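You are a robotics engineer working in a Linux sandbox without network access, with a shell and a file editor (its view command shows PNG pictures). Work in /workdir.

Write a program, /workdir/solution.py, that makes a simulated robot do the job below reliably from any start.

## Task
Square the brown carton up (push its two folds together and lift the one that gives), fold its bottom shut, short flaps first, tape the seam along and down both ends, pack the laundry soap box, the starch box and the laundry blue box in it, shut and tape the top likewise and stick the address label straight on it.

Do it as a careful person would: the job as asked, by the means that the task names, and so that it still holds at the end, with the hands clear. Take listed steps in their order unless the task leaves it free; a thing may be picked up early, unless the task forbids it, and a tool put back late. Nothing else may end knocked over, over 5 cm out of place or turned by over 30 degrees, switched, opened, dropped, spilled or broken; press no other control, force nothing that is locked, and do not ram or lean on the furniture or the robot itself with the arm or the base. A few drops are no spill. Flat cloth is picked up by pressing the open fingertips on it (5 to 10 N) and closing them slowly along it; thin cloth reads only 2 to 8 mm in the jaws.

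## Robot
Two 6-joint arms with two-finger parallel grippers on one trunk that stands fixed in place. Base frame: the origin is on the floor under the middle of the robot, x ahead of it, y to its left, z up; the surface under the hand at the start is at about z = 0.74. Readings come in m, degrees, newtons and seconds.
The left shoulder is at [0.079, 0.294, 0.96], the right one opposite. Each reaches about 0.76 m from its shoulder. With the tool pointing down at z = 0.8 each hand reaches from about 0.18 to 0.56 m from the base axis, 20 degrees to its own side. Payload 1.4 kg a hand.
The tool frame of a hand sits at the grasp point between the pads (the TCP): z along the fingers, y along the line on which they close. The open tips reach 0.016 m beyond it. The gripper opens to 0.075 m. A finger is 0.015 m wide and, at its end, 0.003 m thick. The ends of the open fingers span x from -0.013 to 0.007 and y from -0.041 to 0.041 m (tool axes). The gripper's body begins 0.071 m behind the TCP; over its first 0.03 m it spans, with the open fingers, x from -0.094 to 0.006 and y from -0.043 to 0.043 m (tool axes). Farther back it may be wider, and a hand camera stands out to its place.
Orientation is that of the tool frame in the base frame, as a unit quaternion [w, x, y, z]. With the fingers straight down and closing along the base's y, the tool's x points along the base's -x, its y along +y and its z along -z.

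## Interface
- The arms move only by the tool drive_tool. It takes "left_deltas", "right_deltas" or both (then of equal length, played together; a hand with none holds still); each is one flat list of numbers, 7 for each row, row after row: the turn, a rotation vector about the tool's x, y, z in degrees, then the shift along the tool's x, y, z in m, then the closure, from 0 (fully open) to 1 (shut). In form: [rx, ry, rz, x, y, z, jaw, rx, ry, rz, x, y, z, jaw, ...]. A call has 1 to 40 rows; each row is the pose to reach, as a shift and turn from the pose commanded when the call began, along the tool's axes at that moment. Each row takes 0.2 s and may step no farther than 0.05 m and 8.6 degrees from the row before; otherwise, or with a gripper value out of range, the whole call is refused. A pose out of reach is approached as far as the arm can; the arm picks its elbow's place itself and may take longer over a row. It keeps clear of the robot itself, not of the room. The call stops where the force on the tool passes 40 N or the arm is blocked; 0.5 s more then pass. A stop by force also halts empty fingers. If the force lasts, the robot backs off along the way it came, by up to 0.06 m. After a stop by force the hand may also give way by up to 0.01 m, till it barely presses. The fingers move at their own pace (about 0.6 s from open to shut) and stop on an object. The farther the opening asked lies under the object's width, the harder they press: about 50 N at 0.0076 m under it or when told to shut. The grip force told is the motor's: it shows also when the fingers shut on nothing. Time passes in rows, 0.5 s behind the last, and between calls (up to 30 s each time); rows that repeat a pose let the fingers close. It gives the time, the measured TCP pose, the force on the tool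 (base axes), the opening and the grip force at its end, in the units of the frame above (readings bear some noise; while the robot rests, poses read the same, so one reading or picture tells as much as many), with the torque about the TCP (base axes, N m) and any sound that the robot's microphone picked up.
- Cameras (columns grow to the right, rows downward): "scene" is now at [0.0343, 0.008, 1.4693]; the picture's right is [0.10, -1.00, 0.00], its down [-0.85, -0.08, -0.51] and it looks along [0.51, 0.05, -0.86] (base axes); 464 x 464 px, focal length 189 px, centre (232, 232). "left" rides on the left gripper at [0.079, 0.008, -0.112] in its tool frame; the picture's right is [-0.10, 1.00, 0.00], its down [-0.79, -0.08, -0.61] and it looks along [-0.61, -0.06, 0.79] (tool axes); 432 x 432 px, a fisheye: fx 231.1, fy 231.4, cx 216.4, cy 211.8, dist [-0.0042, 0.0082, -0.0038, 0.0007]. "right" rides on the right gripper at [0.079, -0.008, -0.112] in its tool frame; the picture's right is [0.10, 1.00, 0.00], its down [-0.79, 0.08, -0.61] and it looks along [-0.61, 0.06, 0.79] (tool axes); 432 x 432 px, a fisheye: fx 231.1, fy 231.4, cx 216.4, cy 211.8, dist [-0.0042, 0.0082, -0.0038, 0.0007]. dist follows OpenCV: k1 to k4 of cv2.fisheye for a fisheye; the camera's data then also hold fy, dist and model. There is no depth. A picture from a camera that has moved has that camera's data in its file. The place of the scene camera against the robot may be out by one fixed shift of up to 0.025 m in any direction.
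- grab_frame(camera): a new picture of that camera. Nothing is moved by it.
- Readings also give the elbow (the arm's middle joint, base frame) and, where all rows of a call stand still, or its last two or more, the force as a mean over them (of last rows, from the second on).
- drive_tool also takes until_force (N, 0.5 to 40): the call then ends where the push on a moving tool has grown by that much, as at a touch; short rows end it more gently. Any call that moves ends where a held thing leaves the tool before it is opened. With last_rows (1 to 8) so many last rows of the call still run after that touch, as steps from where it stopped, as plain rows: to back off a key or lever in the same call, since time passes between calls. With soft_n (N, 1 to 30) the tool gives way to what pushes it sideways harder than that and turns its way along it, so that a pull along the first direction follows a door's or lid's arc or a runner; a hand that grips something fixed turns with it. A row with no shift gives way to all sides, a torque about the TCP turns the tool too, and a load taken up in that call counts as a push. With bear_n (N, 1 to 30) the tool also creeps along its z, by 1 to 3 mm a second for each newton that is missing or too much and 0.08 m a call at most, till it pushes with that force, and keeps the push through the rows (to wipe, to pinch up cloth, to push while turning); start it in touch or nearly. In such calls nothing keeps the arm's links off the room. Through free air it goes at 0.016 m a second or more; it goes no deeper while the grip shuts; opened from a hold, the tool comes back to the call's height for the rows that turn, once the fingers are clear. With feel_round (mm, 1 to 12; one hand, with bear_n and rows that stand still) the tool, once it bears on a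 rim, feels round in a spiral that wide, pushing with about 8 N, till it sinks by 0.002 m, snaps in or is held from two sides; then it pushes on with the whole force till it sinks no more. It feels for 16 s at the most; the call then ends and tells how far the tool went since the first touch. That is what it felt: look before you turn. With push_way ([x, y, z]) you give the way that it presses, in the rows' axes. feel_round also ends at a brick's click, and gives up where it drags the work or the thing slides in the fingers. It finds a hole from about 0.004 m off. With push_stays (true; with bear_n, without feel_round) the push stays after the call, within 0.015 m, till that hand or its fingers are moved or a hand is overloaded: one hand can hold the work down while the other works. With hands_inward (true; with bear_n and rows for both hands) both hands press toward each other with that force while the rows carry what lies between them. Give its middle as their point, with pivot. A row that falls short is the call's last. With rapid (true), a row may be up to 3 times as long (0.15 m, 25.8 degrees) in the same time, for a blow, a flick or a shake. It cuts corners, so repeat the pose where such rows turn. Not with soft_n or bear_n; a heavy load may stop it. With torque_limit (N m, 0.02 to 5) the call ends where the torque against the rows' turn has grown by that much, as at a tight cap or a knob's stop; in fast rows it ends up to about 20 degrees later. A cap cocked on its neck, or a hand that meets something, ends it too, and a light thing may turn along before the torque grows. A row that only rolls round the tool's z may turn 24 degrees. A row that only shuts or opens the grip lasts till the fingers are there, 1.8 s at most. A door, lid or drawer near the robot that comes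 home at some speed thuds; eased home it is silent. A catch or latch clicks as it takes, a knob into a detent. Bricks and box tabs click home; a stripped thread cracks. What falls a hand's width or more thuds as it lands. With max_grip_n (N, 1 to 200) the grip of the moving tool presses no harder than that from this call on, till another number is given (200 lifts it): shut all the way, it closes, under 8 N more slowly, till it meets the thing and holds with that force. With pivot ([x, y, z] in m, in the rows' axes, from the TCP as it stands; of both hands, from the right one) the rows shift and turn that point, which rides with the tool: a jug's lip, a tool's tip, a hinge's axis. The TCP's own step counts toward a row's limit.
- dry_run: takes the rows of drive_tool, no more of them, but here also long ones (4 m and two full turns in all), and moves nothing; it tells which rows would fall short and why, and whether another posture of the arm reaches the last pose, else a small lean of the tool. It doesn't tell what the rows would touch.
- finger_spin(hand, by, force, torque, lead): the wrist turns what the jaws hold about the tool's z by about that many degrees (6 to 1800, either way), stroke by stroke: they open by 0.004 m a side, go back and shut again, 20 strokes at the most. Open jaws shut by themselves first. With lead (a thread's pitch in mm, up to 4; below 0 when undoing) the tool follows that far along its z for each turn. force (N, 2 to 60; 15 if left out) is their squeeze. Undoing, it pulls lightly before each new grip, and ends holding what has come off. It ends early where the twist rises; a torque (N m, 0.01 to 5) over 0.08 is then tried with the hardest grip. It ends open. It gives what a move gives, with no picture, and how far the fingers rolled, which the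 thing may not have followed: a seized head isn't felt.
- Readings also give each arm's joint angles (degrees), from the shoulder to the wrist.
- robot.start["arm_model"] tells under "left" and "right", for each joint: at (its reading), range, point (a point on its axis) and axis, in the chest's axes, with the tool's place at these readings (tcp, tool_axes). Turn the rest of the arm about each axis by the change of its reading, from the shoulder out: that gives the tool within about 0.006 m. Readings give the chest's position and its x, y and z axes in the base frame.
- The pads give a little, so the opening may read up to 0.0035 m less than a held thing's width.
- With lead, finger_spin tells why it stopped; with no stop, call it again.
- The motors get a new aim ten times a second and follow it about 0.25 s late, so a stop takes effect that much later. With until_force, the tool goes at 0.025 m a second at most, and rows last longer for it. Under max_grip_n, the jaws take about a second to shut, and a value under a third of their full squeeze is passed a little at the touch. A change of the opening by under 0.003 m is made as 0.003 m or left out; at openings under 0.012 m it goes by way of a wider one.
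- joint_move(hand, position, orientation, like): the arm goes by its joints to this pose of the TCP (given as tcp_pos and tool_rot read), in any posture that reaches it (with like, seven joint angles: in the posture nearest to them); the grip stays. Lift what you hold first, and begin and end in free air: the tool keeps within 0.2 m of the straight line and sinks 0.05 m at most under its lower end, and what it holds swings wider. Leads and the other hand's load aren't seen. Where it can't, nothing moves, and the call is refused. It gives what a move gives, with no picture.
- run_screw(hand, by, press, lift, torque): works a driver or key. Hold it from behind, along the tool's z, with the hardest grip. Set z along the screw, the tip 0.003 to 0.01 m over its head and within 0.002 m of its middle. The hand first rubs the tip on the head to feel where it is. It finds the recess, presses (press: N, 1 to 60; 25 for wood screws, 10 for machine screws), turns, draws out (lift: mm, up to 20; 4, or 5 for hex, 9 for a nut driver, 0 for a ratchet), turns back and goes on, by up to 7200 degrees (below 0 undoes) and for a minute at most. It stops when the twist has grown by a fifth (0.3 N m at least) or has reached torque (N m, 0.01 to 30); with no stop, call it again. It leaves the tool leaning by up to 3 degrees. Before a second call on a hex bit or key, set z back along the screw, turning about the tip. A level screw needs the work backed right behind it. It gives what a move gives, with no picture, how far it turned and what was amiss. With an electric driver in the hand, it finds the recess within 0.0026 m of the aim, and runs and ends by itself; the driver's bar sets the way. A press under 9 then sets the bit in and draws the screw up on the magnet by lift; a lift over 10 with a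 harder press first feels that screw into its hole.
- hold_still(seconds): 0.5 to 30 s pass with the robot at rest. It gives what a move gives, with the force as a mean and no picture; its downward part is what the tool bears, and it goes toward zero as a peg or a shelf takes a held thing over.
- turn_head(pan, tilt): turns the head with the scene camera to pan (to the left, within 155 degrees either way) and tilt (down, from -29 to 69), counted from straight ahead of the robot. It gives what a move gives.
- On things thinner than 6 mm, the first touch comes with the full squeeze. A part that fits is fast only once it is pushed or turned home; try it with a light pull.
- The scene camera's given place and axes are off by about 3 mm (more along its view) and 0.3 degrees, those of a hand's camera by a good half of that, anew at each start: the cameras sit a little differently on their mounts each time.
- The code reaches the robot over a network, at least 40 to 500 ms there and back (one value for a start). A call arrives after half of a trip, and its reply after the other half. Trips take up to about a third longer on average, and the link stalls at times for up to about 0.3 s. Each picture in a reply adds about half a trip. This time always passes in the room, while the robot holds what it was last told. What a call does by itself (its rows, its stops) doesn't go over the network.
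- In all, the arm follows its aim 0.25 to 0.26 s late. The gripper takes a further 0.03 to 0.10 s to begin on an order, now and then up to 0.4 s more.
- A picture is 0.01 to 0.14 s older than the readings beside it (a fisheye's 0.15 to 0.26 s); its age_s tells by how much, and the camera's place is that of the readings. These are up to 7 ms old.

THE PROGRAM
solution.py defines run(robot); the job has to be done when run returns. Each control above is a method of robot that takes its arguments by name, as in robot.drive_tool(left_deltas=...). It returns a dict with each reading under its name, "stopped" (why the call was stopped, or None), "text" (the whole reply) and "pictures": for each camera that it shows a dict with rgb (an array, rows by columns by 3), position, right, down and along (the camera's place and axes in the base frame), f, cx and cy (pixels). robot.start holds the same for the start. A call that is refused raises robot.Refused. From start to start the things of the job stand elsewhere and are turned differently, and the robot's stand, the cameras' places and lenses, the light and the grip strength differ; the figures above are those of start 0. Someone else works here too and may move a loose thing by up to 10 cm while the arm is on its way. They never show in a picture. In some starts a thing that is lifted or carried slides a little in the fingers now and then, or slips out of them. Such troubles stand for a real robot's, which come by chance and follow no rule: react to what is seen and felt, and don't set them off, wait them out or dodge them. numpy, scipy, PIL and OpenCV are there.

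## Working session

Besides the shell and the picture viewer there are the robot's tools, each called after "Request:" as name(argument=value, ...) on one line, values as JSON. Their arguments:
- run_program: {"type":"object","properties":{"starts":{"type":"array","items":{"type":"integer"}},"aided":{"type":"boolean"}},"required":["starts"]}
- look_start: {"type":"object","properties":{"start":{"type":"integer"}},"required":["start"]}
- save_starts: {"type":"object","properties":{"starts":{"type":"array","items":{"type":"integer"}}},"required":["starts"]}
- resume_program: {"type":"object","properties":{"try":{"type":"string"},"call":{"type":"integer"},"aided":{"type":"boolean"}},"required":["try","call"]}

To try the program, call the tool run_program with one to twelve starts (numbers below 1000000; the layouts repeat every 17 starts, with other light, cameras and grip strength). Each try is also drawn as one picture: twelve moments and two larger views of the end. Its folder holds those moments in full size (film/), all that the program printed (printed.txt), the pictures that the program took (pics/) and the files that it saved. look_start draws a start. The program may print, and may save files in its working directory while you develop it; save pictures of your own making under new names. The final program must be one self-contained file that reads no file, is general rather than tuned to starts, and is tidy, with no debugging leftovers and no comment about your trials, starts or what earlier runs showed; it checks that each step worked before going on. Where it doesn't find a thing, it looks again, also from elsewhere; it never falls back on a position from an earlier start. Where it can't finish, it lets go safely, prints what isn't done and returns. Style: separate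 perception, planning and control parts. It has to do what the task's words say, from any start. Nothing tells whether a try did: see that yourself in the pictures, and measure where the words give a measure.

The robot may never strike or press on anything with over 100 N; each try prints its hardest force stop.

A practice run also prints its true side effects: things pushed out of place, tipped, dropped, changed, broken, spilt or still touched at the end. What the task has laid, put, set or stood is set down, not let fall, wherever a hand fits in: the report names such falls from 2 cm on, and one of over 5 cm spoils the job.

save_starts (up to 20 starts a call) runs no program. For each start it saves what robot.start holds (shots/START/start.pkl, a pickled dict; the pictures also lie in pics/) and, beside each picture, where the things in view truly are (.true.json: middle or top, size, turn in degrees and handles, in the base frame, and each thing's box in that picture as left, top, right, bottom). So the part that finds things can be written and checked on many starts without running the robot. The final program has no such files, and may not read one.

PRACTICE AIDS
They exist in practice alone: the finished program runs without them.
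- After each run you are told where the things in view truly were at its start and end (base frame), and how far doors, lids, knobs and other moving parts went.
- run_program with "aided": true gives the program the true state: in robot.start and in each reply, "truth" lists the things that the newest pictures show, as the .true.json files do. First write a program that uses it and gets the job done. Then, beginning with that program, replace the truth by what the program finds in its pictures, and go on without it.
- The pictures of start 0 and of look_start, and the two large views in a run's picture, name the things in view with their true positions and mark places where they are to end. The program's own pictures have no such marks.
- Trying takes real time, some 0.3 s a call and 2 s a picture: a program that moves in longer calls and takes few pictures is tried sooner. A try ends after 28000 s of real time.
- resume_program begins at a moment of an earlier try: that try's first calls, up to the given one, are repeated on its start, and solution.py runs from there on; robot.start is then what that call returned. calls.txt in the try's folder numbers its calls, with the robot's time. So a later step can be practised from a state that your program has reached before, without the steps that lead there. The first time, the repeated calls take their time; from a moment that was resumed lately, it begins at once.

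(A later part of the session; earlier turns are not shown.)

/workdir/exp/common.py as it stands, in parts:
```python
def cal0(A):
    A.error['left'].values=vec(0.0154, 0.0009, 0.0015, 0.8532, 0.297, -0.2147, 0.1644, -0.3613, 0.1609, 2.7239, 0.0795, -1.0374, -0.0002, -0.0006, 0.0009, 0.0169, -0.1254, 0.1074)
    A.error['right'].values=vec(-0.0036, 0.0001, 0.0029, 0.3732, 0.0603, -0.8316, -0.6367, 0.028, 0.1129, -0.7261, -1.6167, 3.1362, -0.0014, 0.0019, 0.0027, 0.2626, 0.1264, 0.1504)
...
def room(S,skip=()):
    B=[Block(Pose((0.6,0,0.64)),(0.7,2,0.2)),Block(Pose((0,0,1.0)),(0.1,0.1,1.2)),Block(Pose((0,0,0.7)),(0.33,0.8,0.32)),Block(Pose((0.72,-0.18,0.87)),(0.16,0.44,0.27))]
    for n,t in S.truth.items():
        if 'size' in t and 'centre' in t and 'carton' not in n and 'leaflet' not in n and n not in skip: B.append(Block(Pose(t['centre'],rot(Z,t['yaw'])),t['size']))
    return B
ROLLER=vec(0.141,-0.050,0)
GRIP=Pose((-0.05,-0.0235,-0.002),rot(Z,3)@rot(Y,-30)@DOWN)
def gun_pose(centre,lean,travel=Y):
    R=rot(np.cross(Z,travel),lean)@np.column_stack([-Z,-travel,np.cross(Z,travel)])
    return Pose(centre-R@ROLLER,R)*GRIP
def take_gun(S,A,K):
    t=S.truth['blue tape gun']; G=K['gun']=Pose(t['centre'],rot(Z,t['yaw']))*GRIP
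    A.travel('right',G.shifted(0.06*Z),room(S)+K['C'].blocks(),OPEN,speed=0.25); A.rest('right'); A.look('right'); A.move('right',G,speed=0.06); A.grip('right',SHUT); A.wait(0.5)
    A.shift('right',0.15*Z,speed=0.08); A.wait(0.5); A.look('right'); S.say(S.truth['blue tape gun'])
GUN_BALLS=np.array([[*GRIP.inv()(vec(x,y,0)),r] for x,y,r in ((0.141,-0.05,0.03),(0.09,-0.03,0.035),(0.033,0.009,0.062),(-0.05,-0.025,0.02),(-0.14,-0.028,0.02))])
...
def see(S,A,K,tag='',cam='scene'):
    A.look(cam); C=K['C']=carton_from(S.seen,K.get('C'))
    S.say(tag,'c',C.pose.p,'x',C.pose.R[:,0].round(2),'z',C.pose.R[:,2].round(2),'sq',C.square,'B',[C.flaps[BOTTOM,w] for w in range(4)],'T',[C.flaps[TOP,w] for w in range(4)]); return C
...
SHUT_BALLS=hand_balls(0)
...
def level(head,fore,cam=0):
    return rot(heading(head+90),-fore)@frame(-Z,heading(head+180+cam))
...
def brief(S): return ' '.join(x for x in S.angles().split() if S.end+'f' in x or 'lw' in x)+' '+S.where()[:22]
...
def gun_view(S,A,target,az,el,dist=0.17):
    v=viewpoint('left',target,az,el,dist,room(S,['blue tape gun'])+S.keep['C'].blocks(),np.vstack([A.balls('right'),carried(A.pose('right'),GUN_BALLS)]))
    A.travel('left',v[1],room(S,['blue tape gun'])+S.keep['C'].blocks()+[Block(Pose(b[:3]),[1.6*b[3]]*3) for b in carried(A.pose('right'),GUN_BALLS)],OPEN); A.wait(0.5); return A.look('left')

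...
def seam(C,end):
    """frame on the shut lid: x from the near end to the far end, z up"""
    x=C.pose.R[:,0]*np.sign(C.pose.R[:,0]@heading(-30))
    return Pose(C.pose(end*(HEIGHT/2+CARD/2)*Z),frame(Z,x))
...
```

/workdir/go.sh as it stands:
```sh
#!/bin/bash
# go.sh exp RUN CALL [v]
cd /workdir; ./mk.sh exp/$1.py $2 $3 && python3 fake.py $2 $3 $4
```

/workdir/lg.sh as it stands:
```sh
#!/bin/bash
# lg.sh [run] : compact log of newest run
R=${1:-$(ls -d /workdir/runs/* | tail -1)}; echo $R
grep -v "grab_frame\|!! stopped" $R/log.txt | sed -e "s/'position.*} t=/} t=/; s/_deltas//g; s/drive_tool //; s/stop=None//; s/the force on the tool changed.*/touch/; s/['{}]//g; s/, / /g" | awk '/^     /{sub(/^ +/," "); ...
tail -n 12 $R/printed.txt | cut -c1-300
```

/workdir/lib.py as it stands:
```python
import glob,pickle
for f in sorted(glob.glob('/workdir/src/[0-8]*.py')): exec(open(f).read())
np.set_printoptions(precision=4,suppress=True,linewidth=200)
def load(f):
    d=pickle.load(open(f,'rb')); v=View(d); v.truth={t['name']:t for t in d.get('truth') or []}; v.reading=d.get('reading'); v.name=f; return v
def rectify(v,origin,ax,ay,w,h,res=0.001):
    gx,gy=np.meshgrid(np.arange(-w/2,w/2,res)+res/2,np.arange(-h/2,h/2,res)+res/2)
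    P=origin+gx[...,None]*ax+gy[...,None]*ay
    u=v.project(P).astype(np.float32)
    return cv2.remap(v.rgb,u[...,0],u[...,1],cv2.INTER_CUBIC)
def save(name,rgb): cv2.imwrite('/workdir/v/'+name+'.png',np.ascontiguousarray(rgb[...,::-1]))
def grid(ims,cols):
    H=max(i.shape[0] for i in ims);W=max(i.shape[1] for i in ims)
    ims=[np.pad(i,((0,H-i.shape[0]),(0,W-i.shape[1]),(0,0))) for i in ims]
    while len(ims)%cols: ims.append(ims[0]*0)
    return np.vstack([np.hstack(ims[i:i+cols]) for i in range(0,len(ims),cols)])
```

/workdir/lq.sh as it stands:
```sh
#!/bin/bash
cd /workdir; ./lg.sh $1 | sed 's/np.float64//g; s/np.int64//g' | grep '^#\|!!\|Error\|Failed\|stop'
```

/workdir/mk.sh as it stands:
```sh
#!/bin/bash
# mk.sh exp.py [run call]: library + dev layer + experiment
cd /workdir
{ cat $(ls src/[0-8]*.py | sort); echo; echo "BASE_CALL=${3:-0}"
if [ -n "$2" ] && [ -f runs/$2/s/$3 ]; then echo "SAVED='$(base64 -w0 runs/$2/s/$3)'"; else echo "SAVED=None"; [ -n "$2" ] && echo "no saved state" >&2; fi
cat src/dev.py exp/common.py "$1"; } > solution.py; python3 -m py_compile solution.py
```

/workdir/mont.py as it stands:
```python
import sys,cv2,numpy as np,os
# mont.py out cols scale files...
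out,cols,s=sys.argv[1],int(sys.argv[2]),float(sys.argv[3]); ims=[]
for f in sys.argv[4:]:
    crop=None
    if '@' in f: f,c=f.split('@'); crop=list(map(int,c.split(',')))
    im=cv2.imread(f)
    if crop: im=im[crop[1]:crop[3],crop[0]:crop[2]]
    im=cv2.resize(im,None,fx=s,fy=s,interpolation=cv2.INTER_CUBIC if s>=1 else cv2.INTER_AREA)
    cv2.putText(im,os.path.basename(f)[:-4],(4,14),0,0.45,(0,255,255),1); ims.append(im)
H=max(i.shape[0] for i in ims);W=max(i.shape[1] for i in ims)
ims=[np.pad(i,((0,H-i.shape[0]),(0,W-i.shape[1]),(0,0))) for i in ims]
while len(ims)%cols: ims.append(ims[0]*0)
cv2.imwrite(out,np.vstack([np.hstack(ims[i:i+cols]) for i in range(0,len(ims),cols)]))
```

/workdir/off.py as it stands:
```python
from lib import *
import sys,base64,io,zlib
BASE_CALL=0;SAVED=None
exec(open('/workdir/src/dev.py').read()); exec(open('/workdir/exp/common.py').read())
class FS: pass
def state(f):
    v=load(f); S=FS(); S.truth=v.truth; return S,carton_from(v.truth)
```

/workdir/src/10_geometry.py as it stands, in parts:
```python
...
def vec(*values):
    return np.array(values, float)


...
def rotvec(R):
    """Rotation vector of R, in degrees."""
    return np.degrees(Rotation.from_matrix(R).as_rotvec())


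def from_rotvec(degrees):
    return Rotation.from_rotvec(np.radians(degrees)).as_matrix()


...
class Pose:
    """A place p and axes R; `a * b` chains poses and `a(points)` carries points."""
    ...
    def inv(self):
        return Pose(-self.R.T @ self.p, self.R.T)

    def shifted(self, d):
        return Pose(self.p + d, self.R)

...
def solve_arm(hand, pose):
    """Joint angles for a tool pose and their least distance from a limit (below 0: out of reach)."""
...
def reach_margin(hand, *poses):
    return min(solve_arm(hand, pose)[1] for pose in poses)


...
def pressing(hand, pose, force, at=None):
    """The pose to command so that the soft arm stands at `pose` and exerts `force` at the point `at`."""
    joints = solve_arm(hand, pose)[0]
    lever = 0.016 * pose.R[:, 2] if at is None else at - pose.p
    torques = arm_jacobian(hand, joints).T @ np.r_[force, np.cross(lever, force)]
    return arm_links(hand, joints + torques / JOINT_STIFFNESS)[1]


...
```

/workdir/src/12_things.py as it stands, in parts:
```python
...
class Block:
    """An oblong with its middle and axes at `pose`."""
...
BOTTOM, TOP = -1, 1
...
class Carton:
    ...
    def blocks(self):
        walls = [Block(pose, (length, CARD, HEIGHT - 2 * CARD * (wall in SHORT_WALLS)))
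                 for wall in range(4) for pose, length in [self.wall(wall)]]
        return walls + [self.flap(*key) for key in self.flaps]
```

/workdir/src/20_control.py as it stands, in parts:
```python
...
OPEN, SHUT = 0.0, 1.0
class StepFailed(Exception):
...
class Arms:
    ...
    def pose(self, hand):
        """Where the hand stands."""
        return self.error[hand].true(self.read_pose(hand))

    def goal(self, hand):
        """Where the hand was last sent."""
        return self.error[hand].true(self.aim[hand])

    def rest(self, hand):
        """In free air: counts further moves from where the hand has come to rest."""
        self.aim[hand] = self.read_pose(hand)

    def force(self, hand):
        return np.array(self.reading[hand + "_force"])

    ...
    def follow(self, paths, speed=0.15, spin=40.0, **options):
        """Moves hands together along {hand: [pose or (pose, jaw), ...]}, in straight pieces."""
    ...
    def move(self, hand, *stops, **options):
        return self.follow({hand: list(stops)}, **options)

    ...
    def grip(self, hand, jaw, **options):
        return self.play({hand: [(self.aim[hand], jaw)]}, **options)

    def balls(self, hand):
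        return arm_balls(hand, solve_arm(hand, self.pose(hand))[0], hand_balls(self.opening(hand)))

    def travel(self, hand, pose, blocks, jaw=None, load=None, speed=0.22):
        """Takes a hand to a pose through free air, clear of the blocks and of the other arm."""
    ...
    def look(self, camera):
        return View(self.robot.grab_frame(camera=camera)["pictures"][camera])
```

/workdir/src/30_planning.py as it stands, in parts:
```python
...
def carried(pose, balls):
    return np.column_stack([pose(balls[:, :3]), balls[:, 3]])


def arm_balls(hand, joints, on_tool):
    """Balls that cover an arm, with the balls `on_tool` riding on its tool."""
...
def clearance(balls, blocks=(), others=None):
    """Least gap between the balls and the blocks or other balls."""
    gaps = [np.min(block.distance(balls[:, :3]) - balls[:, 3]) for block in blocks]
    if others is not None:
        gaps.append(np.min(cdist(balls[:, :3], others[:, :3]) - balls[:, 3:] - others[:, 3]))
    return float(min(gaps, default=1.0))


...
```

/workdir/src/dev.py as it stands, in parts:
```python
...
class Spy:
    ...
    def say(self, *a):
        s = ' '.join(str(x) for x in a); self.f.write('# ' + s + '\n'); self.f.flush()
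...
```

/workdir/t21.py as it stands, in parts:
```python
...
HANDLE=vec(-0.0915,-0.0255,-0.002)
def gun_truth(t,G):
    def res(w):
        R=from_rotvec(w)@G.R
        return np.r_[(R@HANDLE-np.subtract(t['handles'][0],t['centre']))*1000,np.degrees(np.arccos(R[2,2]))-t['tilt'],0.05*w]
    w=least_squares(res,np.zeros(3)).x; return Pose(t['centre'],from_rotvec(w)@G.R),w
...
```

View /workdir/v/a.png

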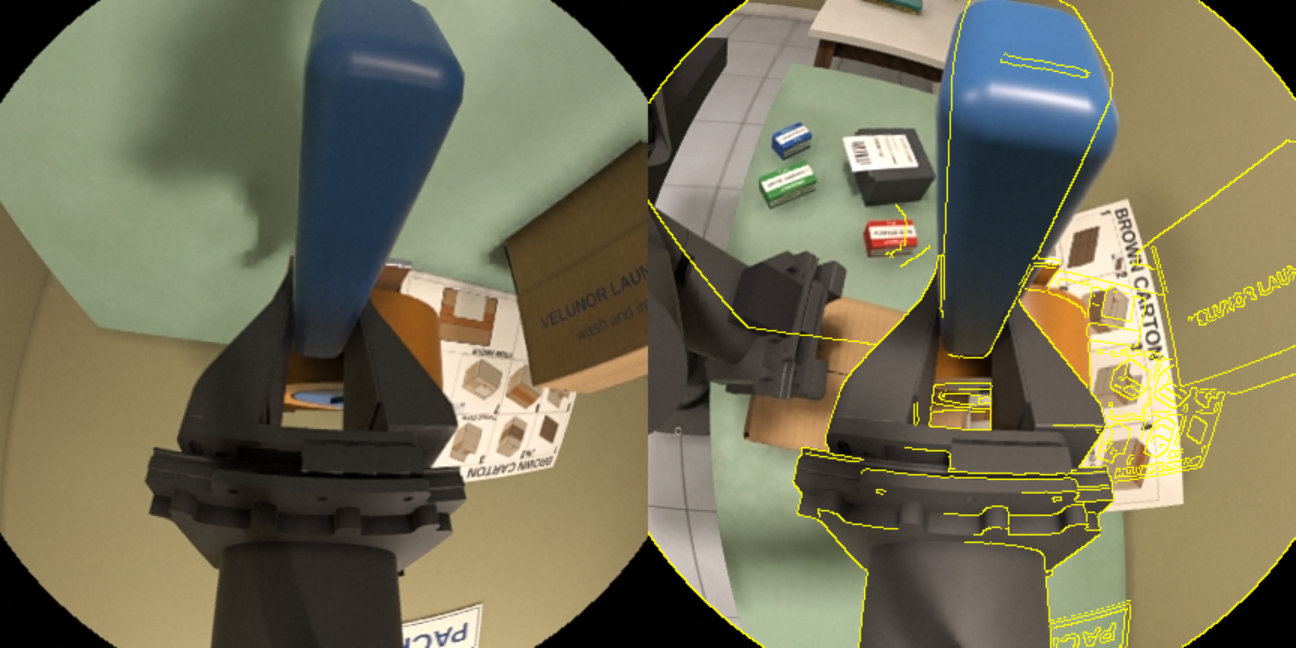

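```bash
cd /workdir; cat >> exp/common.py <<'E'

HANDLE=vec(-0.0928,-0.017,0)
def gun_truth(t,G):
    def res(w):
        R=from_rotvec(w)@G.R
        return np.r_[(R@HANDLE-np.subtract(t['handles'][0],t['centre']))*1000,np.degrees(np.arccos(R[2,2]))-t['tilt'],0.15*w]
    w=least_squares(res,np.zeros(3)).x; return Pose(t['centre'],from_rotvec(w)@G.R)
class Roll2:
    """steers by the true gun pose"""
    def __init__(s,S,A,F,fix):
        s.S,s.A,s.F=S,A,F; s.fix=fix; s.grip=GRIP; s.update()
    def update(s):
        s.A.look('right'); H=s.A.pose('right'); s.T=gun_truth(s.S.truth['blue tape gun'],H*s.grip.inv()); s.grip=s.T.inv()*H
    def Q(s,x,z,L): return gun_pose(s.F(vec(x,0,z)),L,-s.F.R[:,0])*GRIP.inv()*s.grip
    def P(s,x,z,L,fx,fz): return pressing('right',s.Q(x,z,L),s.F.R@vec(fx,0,fz+5),s.F(vec(x,0,z))).shifted(s.F.R@s.fix)
    def go(s,*steps,speed=0.04):
        for x,z,L,fx,fz in steps:
            stop=s.A.move('right',s.P(x,z,L,fx,fz),speed=speed,spin=20); s.update()
            at=s.F.inv()(s.T(ROLLER)); s.fix=s.fix+0.6*(vec(x,0,z)-at)*[fx==0,1,fz==0]
            G=s.F.R.T@s.T.R
            s.S.say((x,z,L,fx,fz),at.round(3),'L',int(np.degrees(np.arcsin(G[0,0]))),'axis',np.degrees(G[::2,2]).round(),'grip',rotvec(s.grip.R@GRIP.R.T).round(),(s.F.R.T@s.A.force('right')).round(),brief(s.S))
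            if stop: raise StepFailed(stop)
E
cat > exp/e39.py <<'E'
def main(S,A,K):
    cal0(A); S.end='b'; C=K['C']; h='right'; F=seam(C,BOTTOM)
    R=K['R']=Roll2(S,A,F,F.R.T@K['off'])
    R.go((0.114,0.018,11,-1,0),(0.102,0.018,12,0,0),(0.09,0.016,13,0,0),(0.085,0.012,13,0,-5),(0.07,0.012,15,0,-8),(0.055,0.012,17,0,-10),(0.04,0.012,19,0,-10),(0.025,0.012,19,0,-10))
    A.look('left')
    G=A.pose('left'); A.move('left',G.shifted(0.02*Z),(G.shifted(0.06*Z)*Pose(-0.02*Z),OPEN),speed=0.05); A.rest('left'); see(S,A,K)
    R.go((0.0,0.012,24,0,-10),(-0.02,0.012,26,0,-10),(-0.04,0.012,28,0,-10))
    gun_view(S,A,F(vec(0.06,0,0)),90,45,0.15); see(S,A,K)
E
sed -i "s/^def gun_truth(t,G):/def gun_truth(t,G):/" exp/common.py; ./go.sh e39 048_start0 189 | cut -c1-150
```

```text
  call 6 right margin 0.0 [ 24. -40. 120.  44.  64. 118.]
  call 7 right margin -60.0 [ 120.  -45.  131.   64.  143. -178.]
  call 8 right margin -48.1 [ 128.  -38.  130.   68.  146. -166.]
  call 10 right margin -110.1 [161.  93.  14.  97. 136. -87.]
  call 11 right margin -177.0 [162.  97.  14.  94. 135. -83.]
  call 12 right margin -246.9 [168. 112.  14.  76. 129. -61.]
  call 13 right margin -299.6 [172. 119.  14.  66. 122. -44.]
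```

Request:
resume_program(try="048_start0", call=189, aided=true)

```text
start 0: the program crashed; ended at 308 s after 22 calls; force stops 0; side effects: order gun is still touched; picture: runs/051_start0/film.png
truly, at the start (base frame, m): brown carton middle [0.445, -0.088, 0.742], turned -88.0 degrees; laundry soap box middle [0.358, 0.17, 0.755], turned -145.0 degrees; brown carton inside top [0.403, -0.09, 0.813], turned -88.0 degrees; starch box middle [0.535, 0.088, 0.758], turned -168.0 degrees; laundry blue box middle [0.346, 0.267, 0.757], turned 44.0 degrees; address label middle [0.499, 0.217, 0.815], turned -71.0 degrees; brown carton left bottom flap middle [0.364, -0.061, 0.748], turned to 0.0 degrees (shut 90.0, open 0.0); label feeder middle [0.523, 0.225, 0.777], turned -71.0 degrees; brown carton front bottom flap middle [0.361, -0.092, 0.742], turned to 0.0 degrees (shut 90.0, open 0.0); brown carton left wall middle [0.444, -0.058, 0.748], turned to 2.0 degrees (shut 90.0, open 0.0); brown carton back bottom flap middle [0.366, -0.231, 0.751], turned to 0.0 degrees (shut 90.0, open 0.0); brown carton back wall middle [0.45, -0.228, 0.751], turned to 178.0 degrees (shut 90.0, open 0.0); brown carton left top flap middle [0.524, -0.055, 0.748], turned to 0.0 degrees (shut 90.0, open 0.0); brown carton front top flap middle [0.529, -0.085, 0.742], turned to 0.0 degrees (shut 90.0, open 0.0); brown carton back top flap middle [0.534, -0.225, 0.751], turned to 0.0 degrees (shut 90.0, open 0.0)
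truly, at the end (base frame, m): brown carton middle [0.485, -0.087, 0.859], turned 169.0 degrees; laundry soap box middle [0.358, 0.17, 0.755], turned -145.0 degrees; brown carton inside top [0.472, -0.158, 0.901], turned 169.0 degrees; starch box middle [0.535, 0.088, 0.758], turned -168.0 degrees; laundry blue box middle [0.346, 0.267, 0.757], turned 44.0 degrees; address label middle [0.499, 0.217, 0.815], turned -71.0 degrees; blue tape gun middle [0.456, -0.158, 1.069], turned -11.0 degrees; brown carton right bottom flap middle [0.403, -0.146, 0.903], turned to 90.0 degrees (shut 90.0, open 0.0); brown carton right wall middle [0.368, -0.138, 0.859], turned to 87.2 degrees (shut 90.0, open 0.0); brown carton back bottom flap middle [0.459, -0.192, 0.907], turned to 90.3 degrees (shut 90.0, open 0.0); brown carton front bottom flap middle [0.478, -0.122, 0.907], turned to 90.3 degrees (shut 90.0, open 0.0); brown carton back wall middle [0.452, -0.227, 0.859], turned to 92.8 degrees (shut 90.0, open 0.0); brown carton right top flap middle [0.369, -0.138, 0.779], turned to 0.2 degrees (shut 90.0, open 0.0); brown carton back top flap middle [0.452, -0.226, 0.775], turned to 1.3 degrees (shut 90.0, open 0.0); brown carton front top flap middle [0.485, -0.088, 0.775], turned to 0.4 degrees (shut 90.0, open 0.0); leaflet middle [0.745, -0.131, 0.873], turned -93.0 degrees
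truly, parts that move: brown carton left bottom flap turns from 90 (shut) to 0 (open) degrees: 0 at the start, 0 to 90 on the way, 90 at the end; brown carton front bottom flap turns from 90 (shut) to 0 (open) degrees: 0 at the start, 0 to 90.4 on the way, 90.3 at the end; brown carton left wall turns from 90 (shut) to 0 (open) degrees: 2 at the start, 2 to 2 on the way, 2 at the end; brown carton back bottom flap turns from 90 (shut) to 0 (open) degrees: 0 at the start, 0 to 90.4 on the way, 90.3 at the end; brown carton back wall turns from 90 (shut) to 0 (open) degrees: 178 at the start, 92.8 to 178 on the way, 92.8 at the end; brown carton left top flap turns from 90 (shut) to 0 (open) degrees: 0 at the start, 0 to 0 on the way, 0 at the end; brown carton front top flap turns from 90 (shut) to 0 (open) degrees: 0 at the start, 0 to 1.1 on the way, 0.4 at the end; brown carton back top flap turns from 90 (shut) to 0 (open) degrees: 0 at the start, 0 to 1.3 on the way, 1.3 at the end
Traceback (most recent call last):
  File "solution.py", line 579, in run
    try: main(S, A, S.keep)
         ~~~~^^^^^^^^^^^^^^
  File "solution.py", line 935, in main
    R.go((0.0,0.012,24,0,-10),(-0.02,0.012,26,0,-10),(-0.04,0.012,28,0,-10))
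    ~~~~^^^^^^^^^^^^^^^^^^^^^^^^^^^^^^^^^^^^^^^^^^^^^^^^^^^^^^^^^^^^^^^^^^^^
  File "solution.py", line 928, in go
    if stop: raise StepFailed(stop)
             ^^^^^^^^^^^^^^^^^^^^^^
<run_path>.StepFailed: out of reach
```

```bash
cd /workdir; ./lq.sh | cut -c1-220; R=runs/051_start0; python3 mont.py v/a.png 4 0.9 $R/k/*right.png $R/k/*left.png
```

```text
191 right: 3 t=288.8  R p=[0.5704 -0.1648 1.1113] F=[-3.8 0.0 -5.5] o=0.0217 !! heard: rip
# (0.114 0.018 11 -1 0) [0.101 0.004 0.016] L 8 axis [ 0. -1.] grip [ 1. -5. -3.] [-4. -1. -6.] bbf=90 fbf=90 rbf=90 [0.485 -0.087 0.859]
# (0.102 0.018 12 0 0) [0.097 0.006 0.014] L 10 axis [-2. -2.] grip [-1. -5. -2.] [ 8. -1. -2.] bbf=90 fbf=90 rbf=90 [0.485 -0.087 0.859]
# (0.09 0.016 13 0 0) [ 0.094 -0.001  0.017] L 12 axis [ 1. -1.] grip [-1. -5. -2.] [ 5.  0. -3.] bbf=90 fbf=90 rbf=90 [0.485 -0.087 0.859]
# (0.085 0.012 13 0 -5) [ 0.088 -0.003  0.012] L 13 axis [ 1. -1.] grip [-0. -5. -3.] [ 6. -2.  5.] bbf=90 fbf=90 rbf=90 [0.485 -0.087 0.859]
199 right: 4 t=295.7  R p=[0.5241 -0.1632 1.1032] F=[4.4 -1.4 7.6] o=0.0217 !! heard: rip
# (0.07 0.012 15 0 -8) [ 0.083 -0.002  0.011] L 17 axis [-0. -1.] grip [-1. -5. -3.] [ 5. -1.  8.] bbf=90 fbf=90 rbf=90 [0.485 -0.087 0.859]
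201 right: 4 t=297.6  R p=[0.4966 -0.1552 1.1008] F=[2.9 -0.8 7.0] o=0.0217 !! heard: rip
# (0.055 0.012 17 0 -10) [ 0.063 -0.     0.011] L 20 axis [ 2. -0.] grip [ 0. -6. -3.] [ 3. -0.  7.] bbf=90 fbf=90 lbf=90 rbf=90 [0.485 -0.086 0.859]
203 right: 4 t=299.5  R p=[0.4704 -0.15 1.0991] F=[3.1 -1.3 7.2] o=0.0217 !! heard: rip
# (0.04 0.012 19 0 -10) [ 0.045 -0.001  0.012] L 23 axis [1. 0.] grip [ 0. -6. -3.] [ 3. -1.  7.] bbf=90 fbf=90 lbf=90 rbf=90 [0.485 -0.086 0.859]
205 right: 3 t=301.2  R p=[0.4533 -0.1461 1.0992] F=[3.8 -0.4 6.1] o=0.0217 !! heard: rip
# (0.025 0.012 19 0 -10) [0.027 0.001 0.012] L 22 axis [ 2. -0.] grip [ 1. -6. -4.] [4. 0. 6.] bbf=90 fbf=90 lbf=90 rbf=90 [0.485 -0.086 0.859]
#  c [ 0.4687 -0.1562  0.859 ] x [ 0.98 -0.18 -0.  ] z [-0.  0. -1.] sq 87.2 B [90.0 90.4 90.0 90.3] T [0.0 0.6 0.2 1.1]
210 right: 6 t=308.0  R p=[0.4197 -0.1423 1.0962] F=[5.3 -3.2 4.8] o=0.0217 !! right hand out of reach approached as far as the arm can: row 6 (row 6: the arm would meet the other arm; short by 0.005 m and 0.0 degrees) |
# (0.0 0.012 24 0 -10) [ 0.008 -0.004  0.012] L 27 axis [-0.  0.] grip [ 1. -6. -4.] [ 6. -2.  5.] bbf=90 fbf=90 lbf=90 rbf=90 [0.485 -0.087 0.859]
    if stop: raise StepFailed(stop)
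<run_path>.StepFailed: out of reach
```

View /workdir/v/a.png

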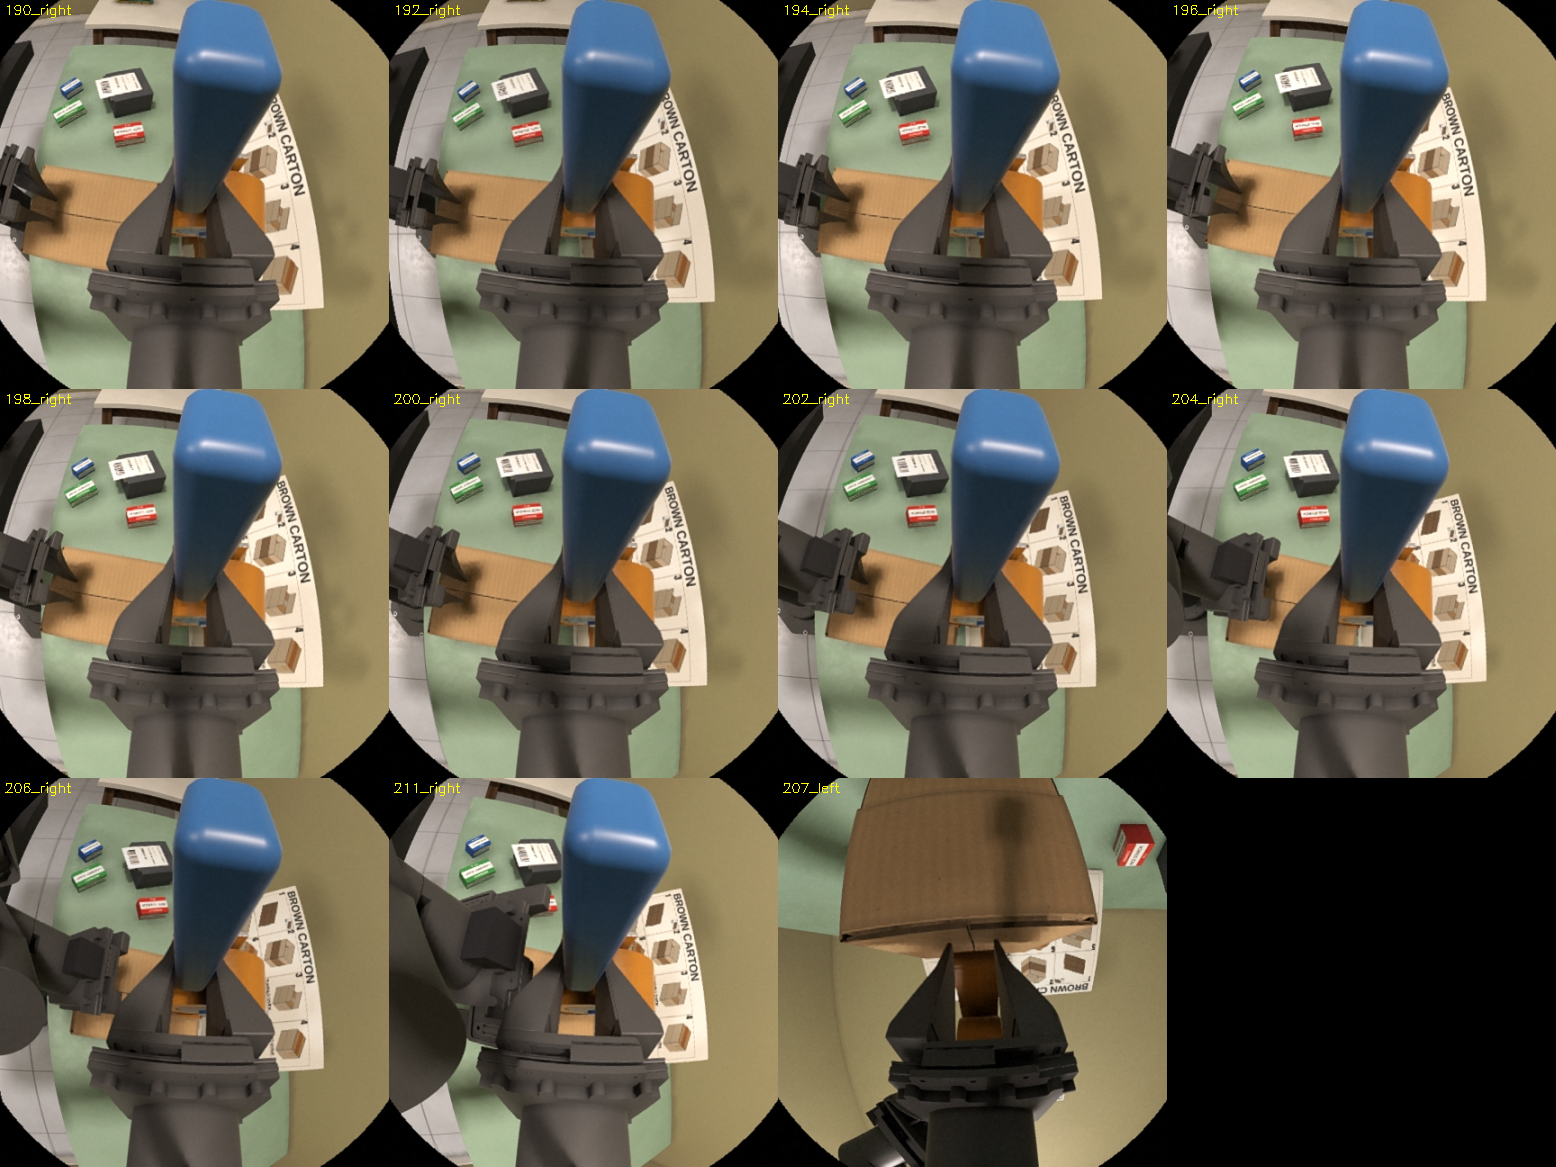

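```bash
cd /workdir; cat > t22.py <<'E'
import cv2,numpy as np
for f in ('046_start0/k/180','051_start0/k/190','051_start0/k/192','051_start0/k/204','049_start0/k/199'):
    im=cv2.imread(f'runs/{f}_right.png').astype(int); m=((im[...,0]-im[...,2])>25)[:250,170:340]
    n,l,s,c=cv2.connectedComponentsWithStats(m.astype(np.uint8)); i=1+np.argmax(s[1:,4]); print(f,s[i],c[i])
E
python3 t22.py; cat > exp/e40.py <<'E'
def main(S,A,K):
    cal0(A); S.end='b'; C=K['C']; h='right'; R=K['R']; F=R.F
    gun_view(S,A,F(vec(0.06,0,0)),90,40,0.17); see(S,A,K)
    R.go((0.0,0.012,24,0,-10),(-0.02,0.012,26,0,-10),(-0.04,0.012,28,0,-10),(-0.06,0.012,30,0,-10))
    A.look('left'); see(S,A,K)
    R.go((-0.075,0.012,32,0,-10),(-0.09,0.012,34,0,-8))
    A.look('left'); see(S,A,K)
E
./mk.sh exp/e40.py 051_start0 209
```

```text
046_start0/k/180 [   33     0   106   207 14002] [76.91079846 90.2826739 ]
051_start0/k/190 [   23     0   119   163 11556] [75.36491866 63.82519903]
051_start0/k/192 [   23     0   119   189 13612] [73.31060829 73.81648545]
051_start0/k/204 [   24     0   119   174 14600] [75.42082192 78.85458904]
049_start0/k/199 [   24     0   119   157 10845] [76.47782388 61.46537575]
```

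Request:
resume_program(try="051_start0", call=209, aided=true)

```text
start 0: the program ran to its end; ended at 328 s after 20 calls; force stops 0; side effects: order gun is still touched; picture: runs/052_start0/film.png
truly, at the start (base frame, m): brown carton middle [0.445, -0.088, 0.742], turned -88.0 degrees; laundry soap box middle [0.358, 0.17, 0.755], turned -145.0 degrees; brown carton inside top [0.403, -0.09, 0.813], turned -88.0 degrees; starch box middle [0.535, 0.088, 0.758], turned -168.0 degrees; laundry blue box middle [0.346, 0.267, 0.757], turned 44.0 degrees; address label middle [0.499, 0.217, 0.815], turned -71.0 degrees; brown carton left bottom flap middle [0.364, -0.061, 0.748], turned to 0.0 degrees (shut 90.0, open 0.0); label feeder middle [0.523, 0.225, 0.777], turned -71.0 degrees; brown carton front bottom flap middle [0.361, -0.092, 0.742], turned to 0.0 degrees (shut 90.0, open 0.0); brown carton left wall middle [0.444, -0.058, 0.748], turned to 2.0 degrees (shut 90.0, open 0.0); brown carton back bottom flap middle [0.366, -0.231, 0.751], turned to 0.0 degrees (shut 90.0, open 0.0); brown carton back wall middle [0.45, -0.228, 0.751], turned to 178.0 degrees (shut 90.0, open 0.0); brown carton left top flap middle [0.524, -0.055, 0.748], turned to 0.0 degrees (shut 90.0, open 0.0); brown carton front top flap middle [0.529, -0.085, 0.742], turned to 0.0 degrees (shut 90.0, open 0.0); brown carton back top flap middle [0.534, -0.225, 0.751], turned to 0.0 degrees (shut 90.0, open 0.0)
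truly, at the end (base frame, m): brown carton middle [0.485, -0.086, 0.859], turned 169.0 degrees; laundry soap box middle [0.358, 0.17, 0.755], turned -145.0 degrees; brown carton inside top [0.472, -0.157, 0.901], turned 169.0 degrees; starch box middle [0.535, 0.088, 0.758], turned -168.0 degrees; laundry blue box middle [0.346, 0.267, 0.757], turned 44.0 degrees; address label middle [0.499, 0.217, 0.815], turned -71.0 degrees; blue tape gun middle [0.336, -0.132, 1.064], turned -10.0 degrees; brown carton front bottom flap middle [0.478, -0.121, 0.907], turned to 90.3 degrees (shut 90.0, open 0.0); brown carton right bottom flap middle [0.403, -0.145, 0.903], turned to 90.0 degrees (shut 90.0, open 0.0); brown carton back bottom flap middle [0.459, -0.191, 0.907], turned to 90.3 degrees (shut 90.0, open 0.0); brown carton front top flap middle [0.485, -0.087, 0.775], turned to 1.2 degrees (shut 90.0, open 0.0); brown carton right wall middle [0.368, -0.137, 0.859], turned to 87.2 degrees (shut 90.0, open 0.0); brown carton right top flap middle [0.369, -0.137, 0.779], turned to 0.2 degrees (shut 90.0, open 0.0); leaflet middle [0.745, -0.131, 0.873], turned -93.0 degrees; label feeder middle [0.523, 0.225, 0.777], turned -71.0 degrees
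truly, parts that move: brown carton left bottom flap turns from 90 (shut) to 0 (open) degrees: 0 at the start, 0 to 0 on the way, 0 at the end; brown carton front bottom flap turns from 90 (shut) to 0 (open) degrees: 0 at the start, 0 to 90.4 on the way, 90.3 at the end; brown carton left wall turns from 90 (shut) to 0 (open) degrees: 2 at the start, 2 to 2 on the way, 2 at the end; brown carton back bottom flap turns from 90 (shut) to 0 (open) degrees: 0 at the start, 0 to 90.4 on the way, 90.3 at the end; brown carton back wall turns from 90 (shut) to 0 (open) degrees: 178 at the start, 92.8 to 178 on the way, 92.8 at the end; brown carton left top flap turns from 90 (shut) to 0 (open) degrees: 0 at the start, 0 to 0 on the way, 0 at the end; brown carton front top flap turns from 90 (shut) to 0 (open) degrees: 0 at the start, 0 to 1.2 on the way, 1.2 at the end; brown carton back top flap turns from 90 (shut) to 0 (open) degrees: 0 at the start, 0 to 0.9 on the way, 0.5 at the end
```

```bash
cd /workdir; ./lq.sh | cut -c1-220; R=$(ls -d runs/* | tail -1); python3 mont.py v/a.png 2 1.6 $R/k/*left.png $(ls $R/k/*scene.png | tail -1)@150,70,400,320
```

```text
#  c [ 0.4688 -0.156   0.8591] x [ 0.98 -0.18  0.  ] z [ 0. -0. -1.] sq 87.2 B [90.0 90.3 90.0 90.3] T [0.0 0.6 0.2 1.2]
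214 right: 6 t=316.9  R p=[0.4098 -0.1398 1.0966] F=[1.7 -1.8 7.3] o=0.0217 !! heard: rip
# (0.0 0.012 24 0 -10) [-0.005  0.001  0.012] L 26 axis [-0. -1.] grip [-0. -6. -3.] [ 2. -1.  7.] bbf=90 fbf=90 rbf=90 [0.485 -0.086 0.859]
216 right: 3 t=318.6  R p=[0.3884 -0.1364 1.095] F=[2.4 0.6 5.7] o=0.0217 !! heard: rip
# (-0.02 0.012 26 0 -10) [-0.023 -0.003  0.012] L 28 axis [-0.  0.] grip [-0. -6. -3.] [2. 1. 6.] bbf=90 fbf=90 rbf=90 [0.485 -0.086 0.859]
218 right: 4 t=320.5  R p=[0.3634 -0.1303 1.0924] F=[2.3 -1.3 5.5] o=0.0217 !! heard: rip
# (-0.04 0.012 28 0 -10) [-0.038  0.001  0.013] L 31 axis [ 2. -0.] grip [ 1. -6. -4.] [ 3. -1.  6.] bbf=90 fbf=90 rbf=90 [0.485 -0.086 0.859]
220 right: 4 t=322.4  R p=[0.3363 -0.126 1.0907] F=[1.9 -1.1 5.5] o=0.0217 !! heard: rip
# (-0.06 0.012 30 0 -10) [-0.062 -0.     0.012] L 32 axis [ 1. -0.] grip [ 1. -6. -4.] [ 2. -1.  6.] bbf=90 fbf=90 rbf=90 [0.485 -0.086 0.859]
#  c [ 0.4688 -0.156   0.8591] x [ 0.98 -0.18  0.  ] z [ 0. -0. -1.] sq 87.2 B [90.0 90.3 90.0 90.3] T [0.0 0.6 0.2 1.2]
224 right: 3 t=324.9  R p=[0.3166 -0.1227 1.0885] F=[1.3 -0.3 6.1] o=0.0217 !! heard: rip
# (-0.075 0.012 32 0 -10) [-0.076 -0.001  0.013] L 34 axis [0. 0.] grip [ 1. -6. -4.] [ 1. -0.  6.] bbf=90 fbf=90 rbf=90 [0.485 -0.086 0.859]
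226 right: 3 t=326.6  R p=[0.2966 -0.1179 1.0865] F=[1.9 -1.3 3.9] o=0.0217 !! heard: rip
# (-0.09 0.012 34 0 -8) [-0.092  0.     0.012] L 36 axis [ 1. -0.] grip [ 1. -5. -3.] [ 2. -1.  4.] bbf=90 fbf=90 rbf=90 [0.485 -0.086 0.859]
#  c [ 0.4685 -0.156   0.8591] x [ 0.98 -0.18  0.  ] z [ 0. -0. -1.] sq 87.2 B [90.0 90.3 90.0 90.3] T [0.0 0.6 0.2 1.2]
```

View /workdir/v/a.png

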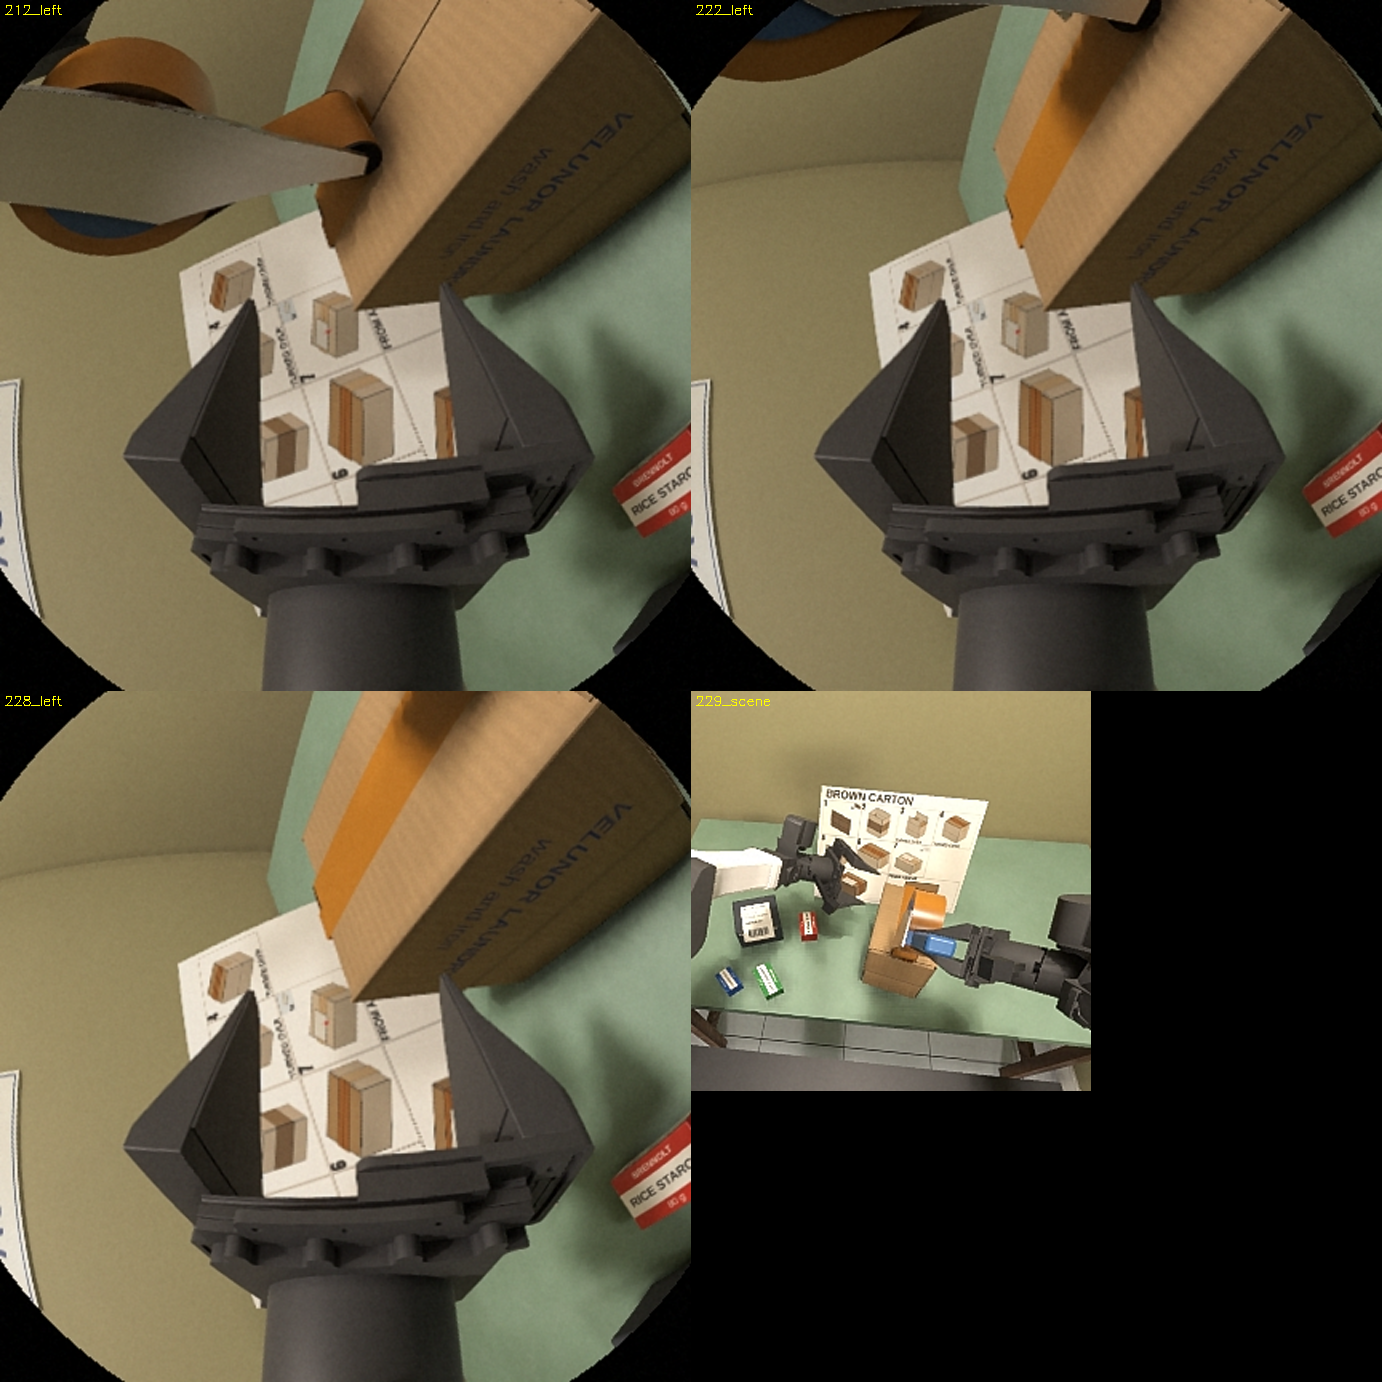

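```bash
cd /workdir; cat > t23.py <<'E'
from off import *
S,C=state('runs/052_start0/k/229_scene.pkl'); F=seam(C,BOTTOM)
for z in (0.0,-0.025,-0.05):
    print(z,[(L,int(reach_margin('right',gun_pose(F(vec(-0.116,0,z)),L,-F.R[:,0])))) for L in (35,40,45,50,55,60,65)])
print(solve_arm('right',gun_pose(F(vec(-0.116,0,-0.05)),55,-F.R[:,0])))
for f in (0,15,30):
  for hd in (-10,-40,-70):
    P=Pose(F(vec(0.03,0.035,0))-level(hd,f)@(0.016*Z),level(hd,f)); print(f,hd,int(reach_margin('left',P)),end='; ')
E
python3 t23.py
```

```text
0.0 [(35, 5), (40, 5), (45, 6), (50, 7), (55, 8), (60, 4), (65, 0)]
-0.025 [(35, 5), (40, 5), (45, 6), (50, 7), (55, 3), (60, 0), (65, -5)]
-0.05 [(35, 5), (40, 5), (45, 6), (50, 2), (55, -1), (60, -6), (65, -10)]
(array([ 22.9802, -69.2212, 176.8323,   0.048 ,  60.8606, 109.6084]), -1.832304098525725)
0 -10 -153; 0 -40 -160; 0 -70 -156; 15 -10 -100; 15 -40 -96; 15 -70 -99; 30 -10 -45; 30 -40 -29; 30 -70 -38; 
```

```bash
cd /workdir; cat >> exp/common.py <<'E'
def anchor_pose(h,at,blocks,others):
    best=None
    for hd in range(-90,91,15):
      for f in (0,15,30,45,55,62):
        R=level(hd,f); P=Pose(at-R@vec(0.003 if f>10 else -0.003,0,0.016),R); j,m=solve_arm(h,P); m=min(m,reach_margin(h,P.shifted(0.04*Z)))
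        if m<3: continue
        s=min(m,20)-f/5+1000*min(0.06,clearance(arm_balls(h,j,SHUT_BALLS),blocks,others))/3
        if best is None or s>best[0]: best=(s,P,(hd,f,int(m)))
    return best
E
cat > exp/e41.py <<'E'
def main(S,A,K):
    cal0(A); S.end='b'; C=K['C']; h='right'; R=K['R']; F=R.F; d=0.03*F.R[:,0]
    gun=carried(A.pose('right'),GUN_BALLS); at=F(vec(0.02,0.03,0))
    _,P,info=anchor_pose('left',at+d,room(S,['blue tape gun']),np.vstack([A.balls('right'),gun])); P=P.shifted(-d); S.say(info)
    A.travel('left',P.shifted(0.03*Z),room(S,['blue tape gun'])+C.blocks()+[Block(Pose(b[:3]),[1.6*b[3]]*3) for b in gun],SHUT); A.rest('left')
    A.move('left',P,pressing('left',P,-14*Z),speed=0.04); see(S,A,K)
    A.follow({'left':[pressing('left',P.shifted(d),-14*Z+4*F.R[:,0])],'right':[A.goal(h).shifted(d)]},speed=0.03)
    C=see(S,A,K); R.F=seam(C,BOTTOM)
    R.go((-0.098,0.012,42,0,-6),(-0.104,0.012,50,0,-5),(-0.112,0.008,56,2,-3),(-0.116,-0.003,60,4,0),(-0.116,-0.018,62,4,0),(-0.116,-0.033,62,4,0),(-0.116,-0.048,62,4,0),(-0.116,-0.06,60,4,0))
    A.look('left'); see(S,A,K)
    R.go((-0.116,-0.06,54,4,0),(-0.116,-0.06,48,4,0),(-0.116,-0.06,42,5,0),(-0.118,-0.06,36,6,0))
    A.look('left'); see(S,A,K)
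E
./mk.sh exp/e41.py 052_start0 229
```

```text
(no output)
```

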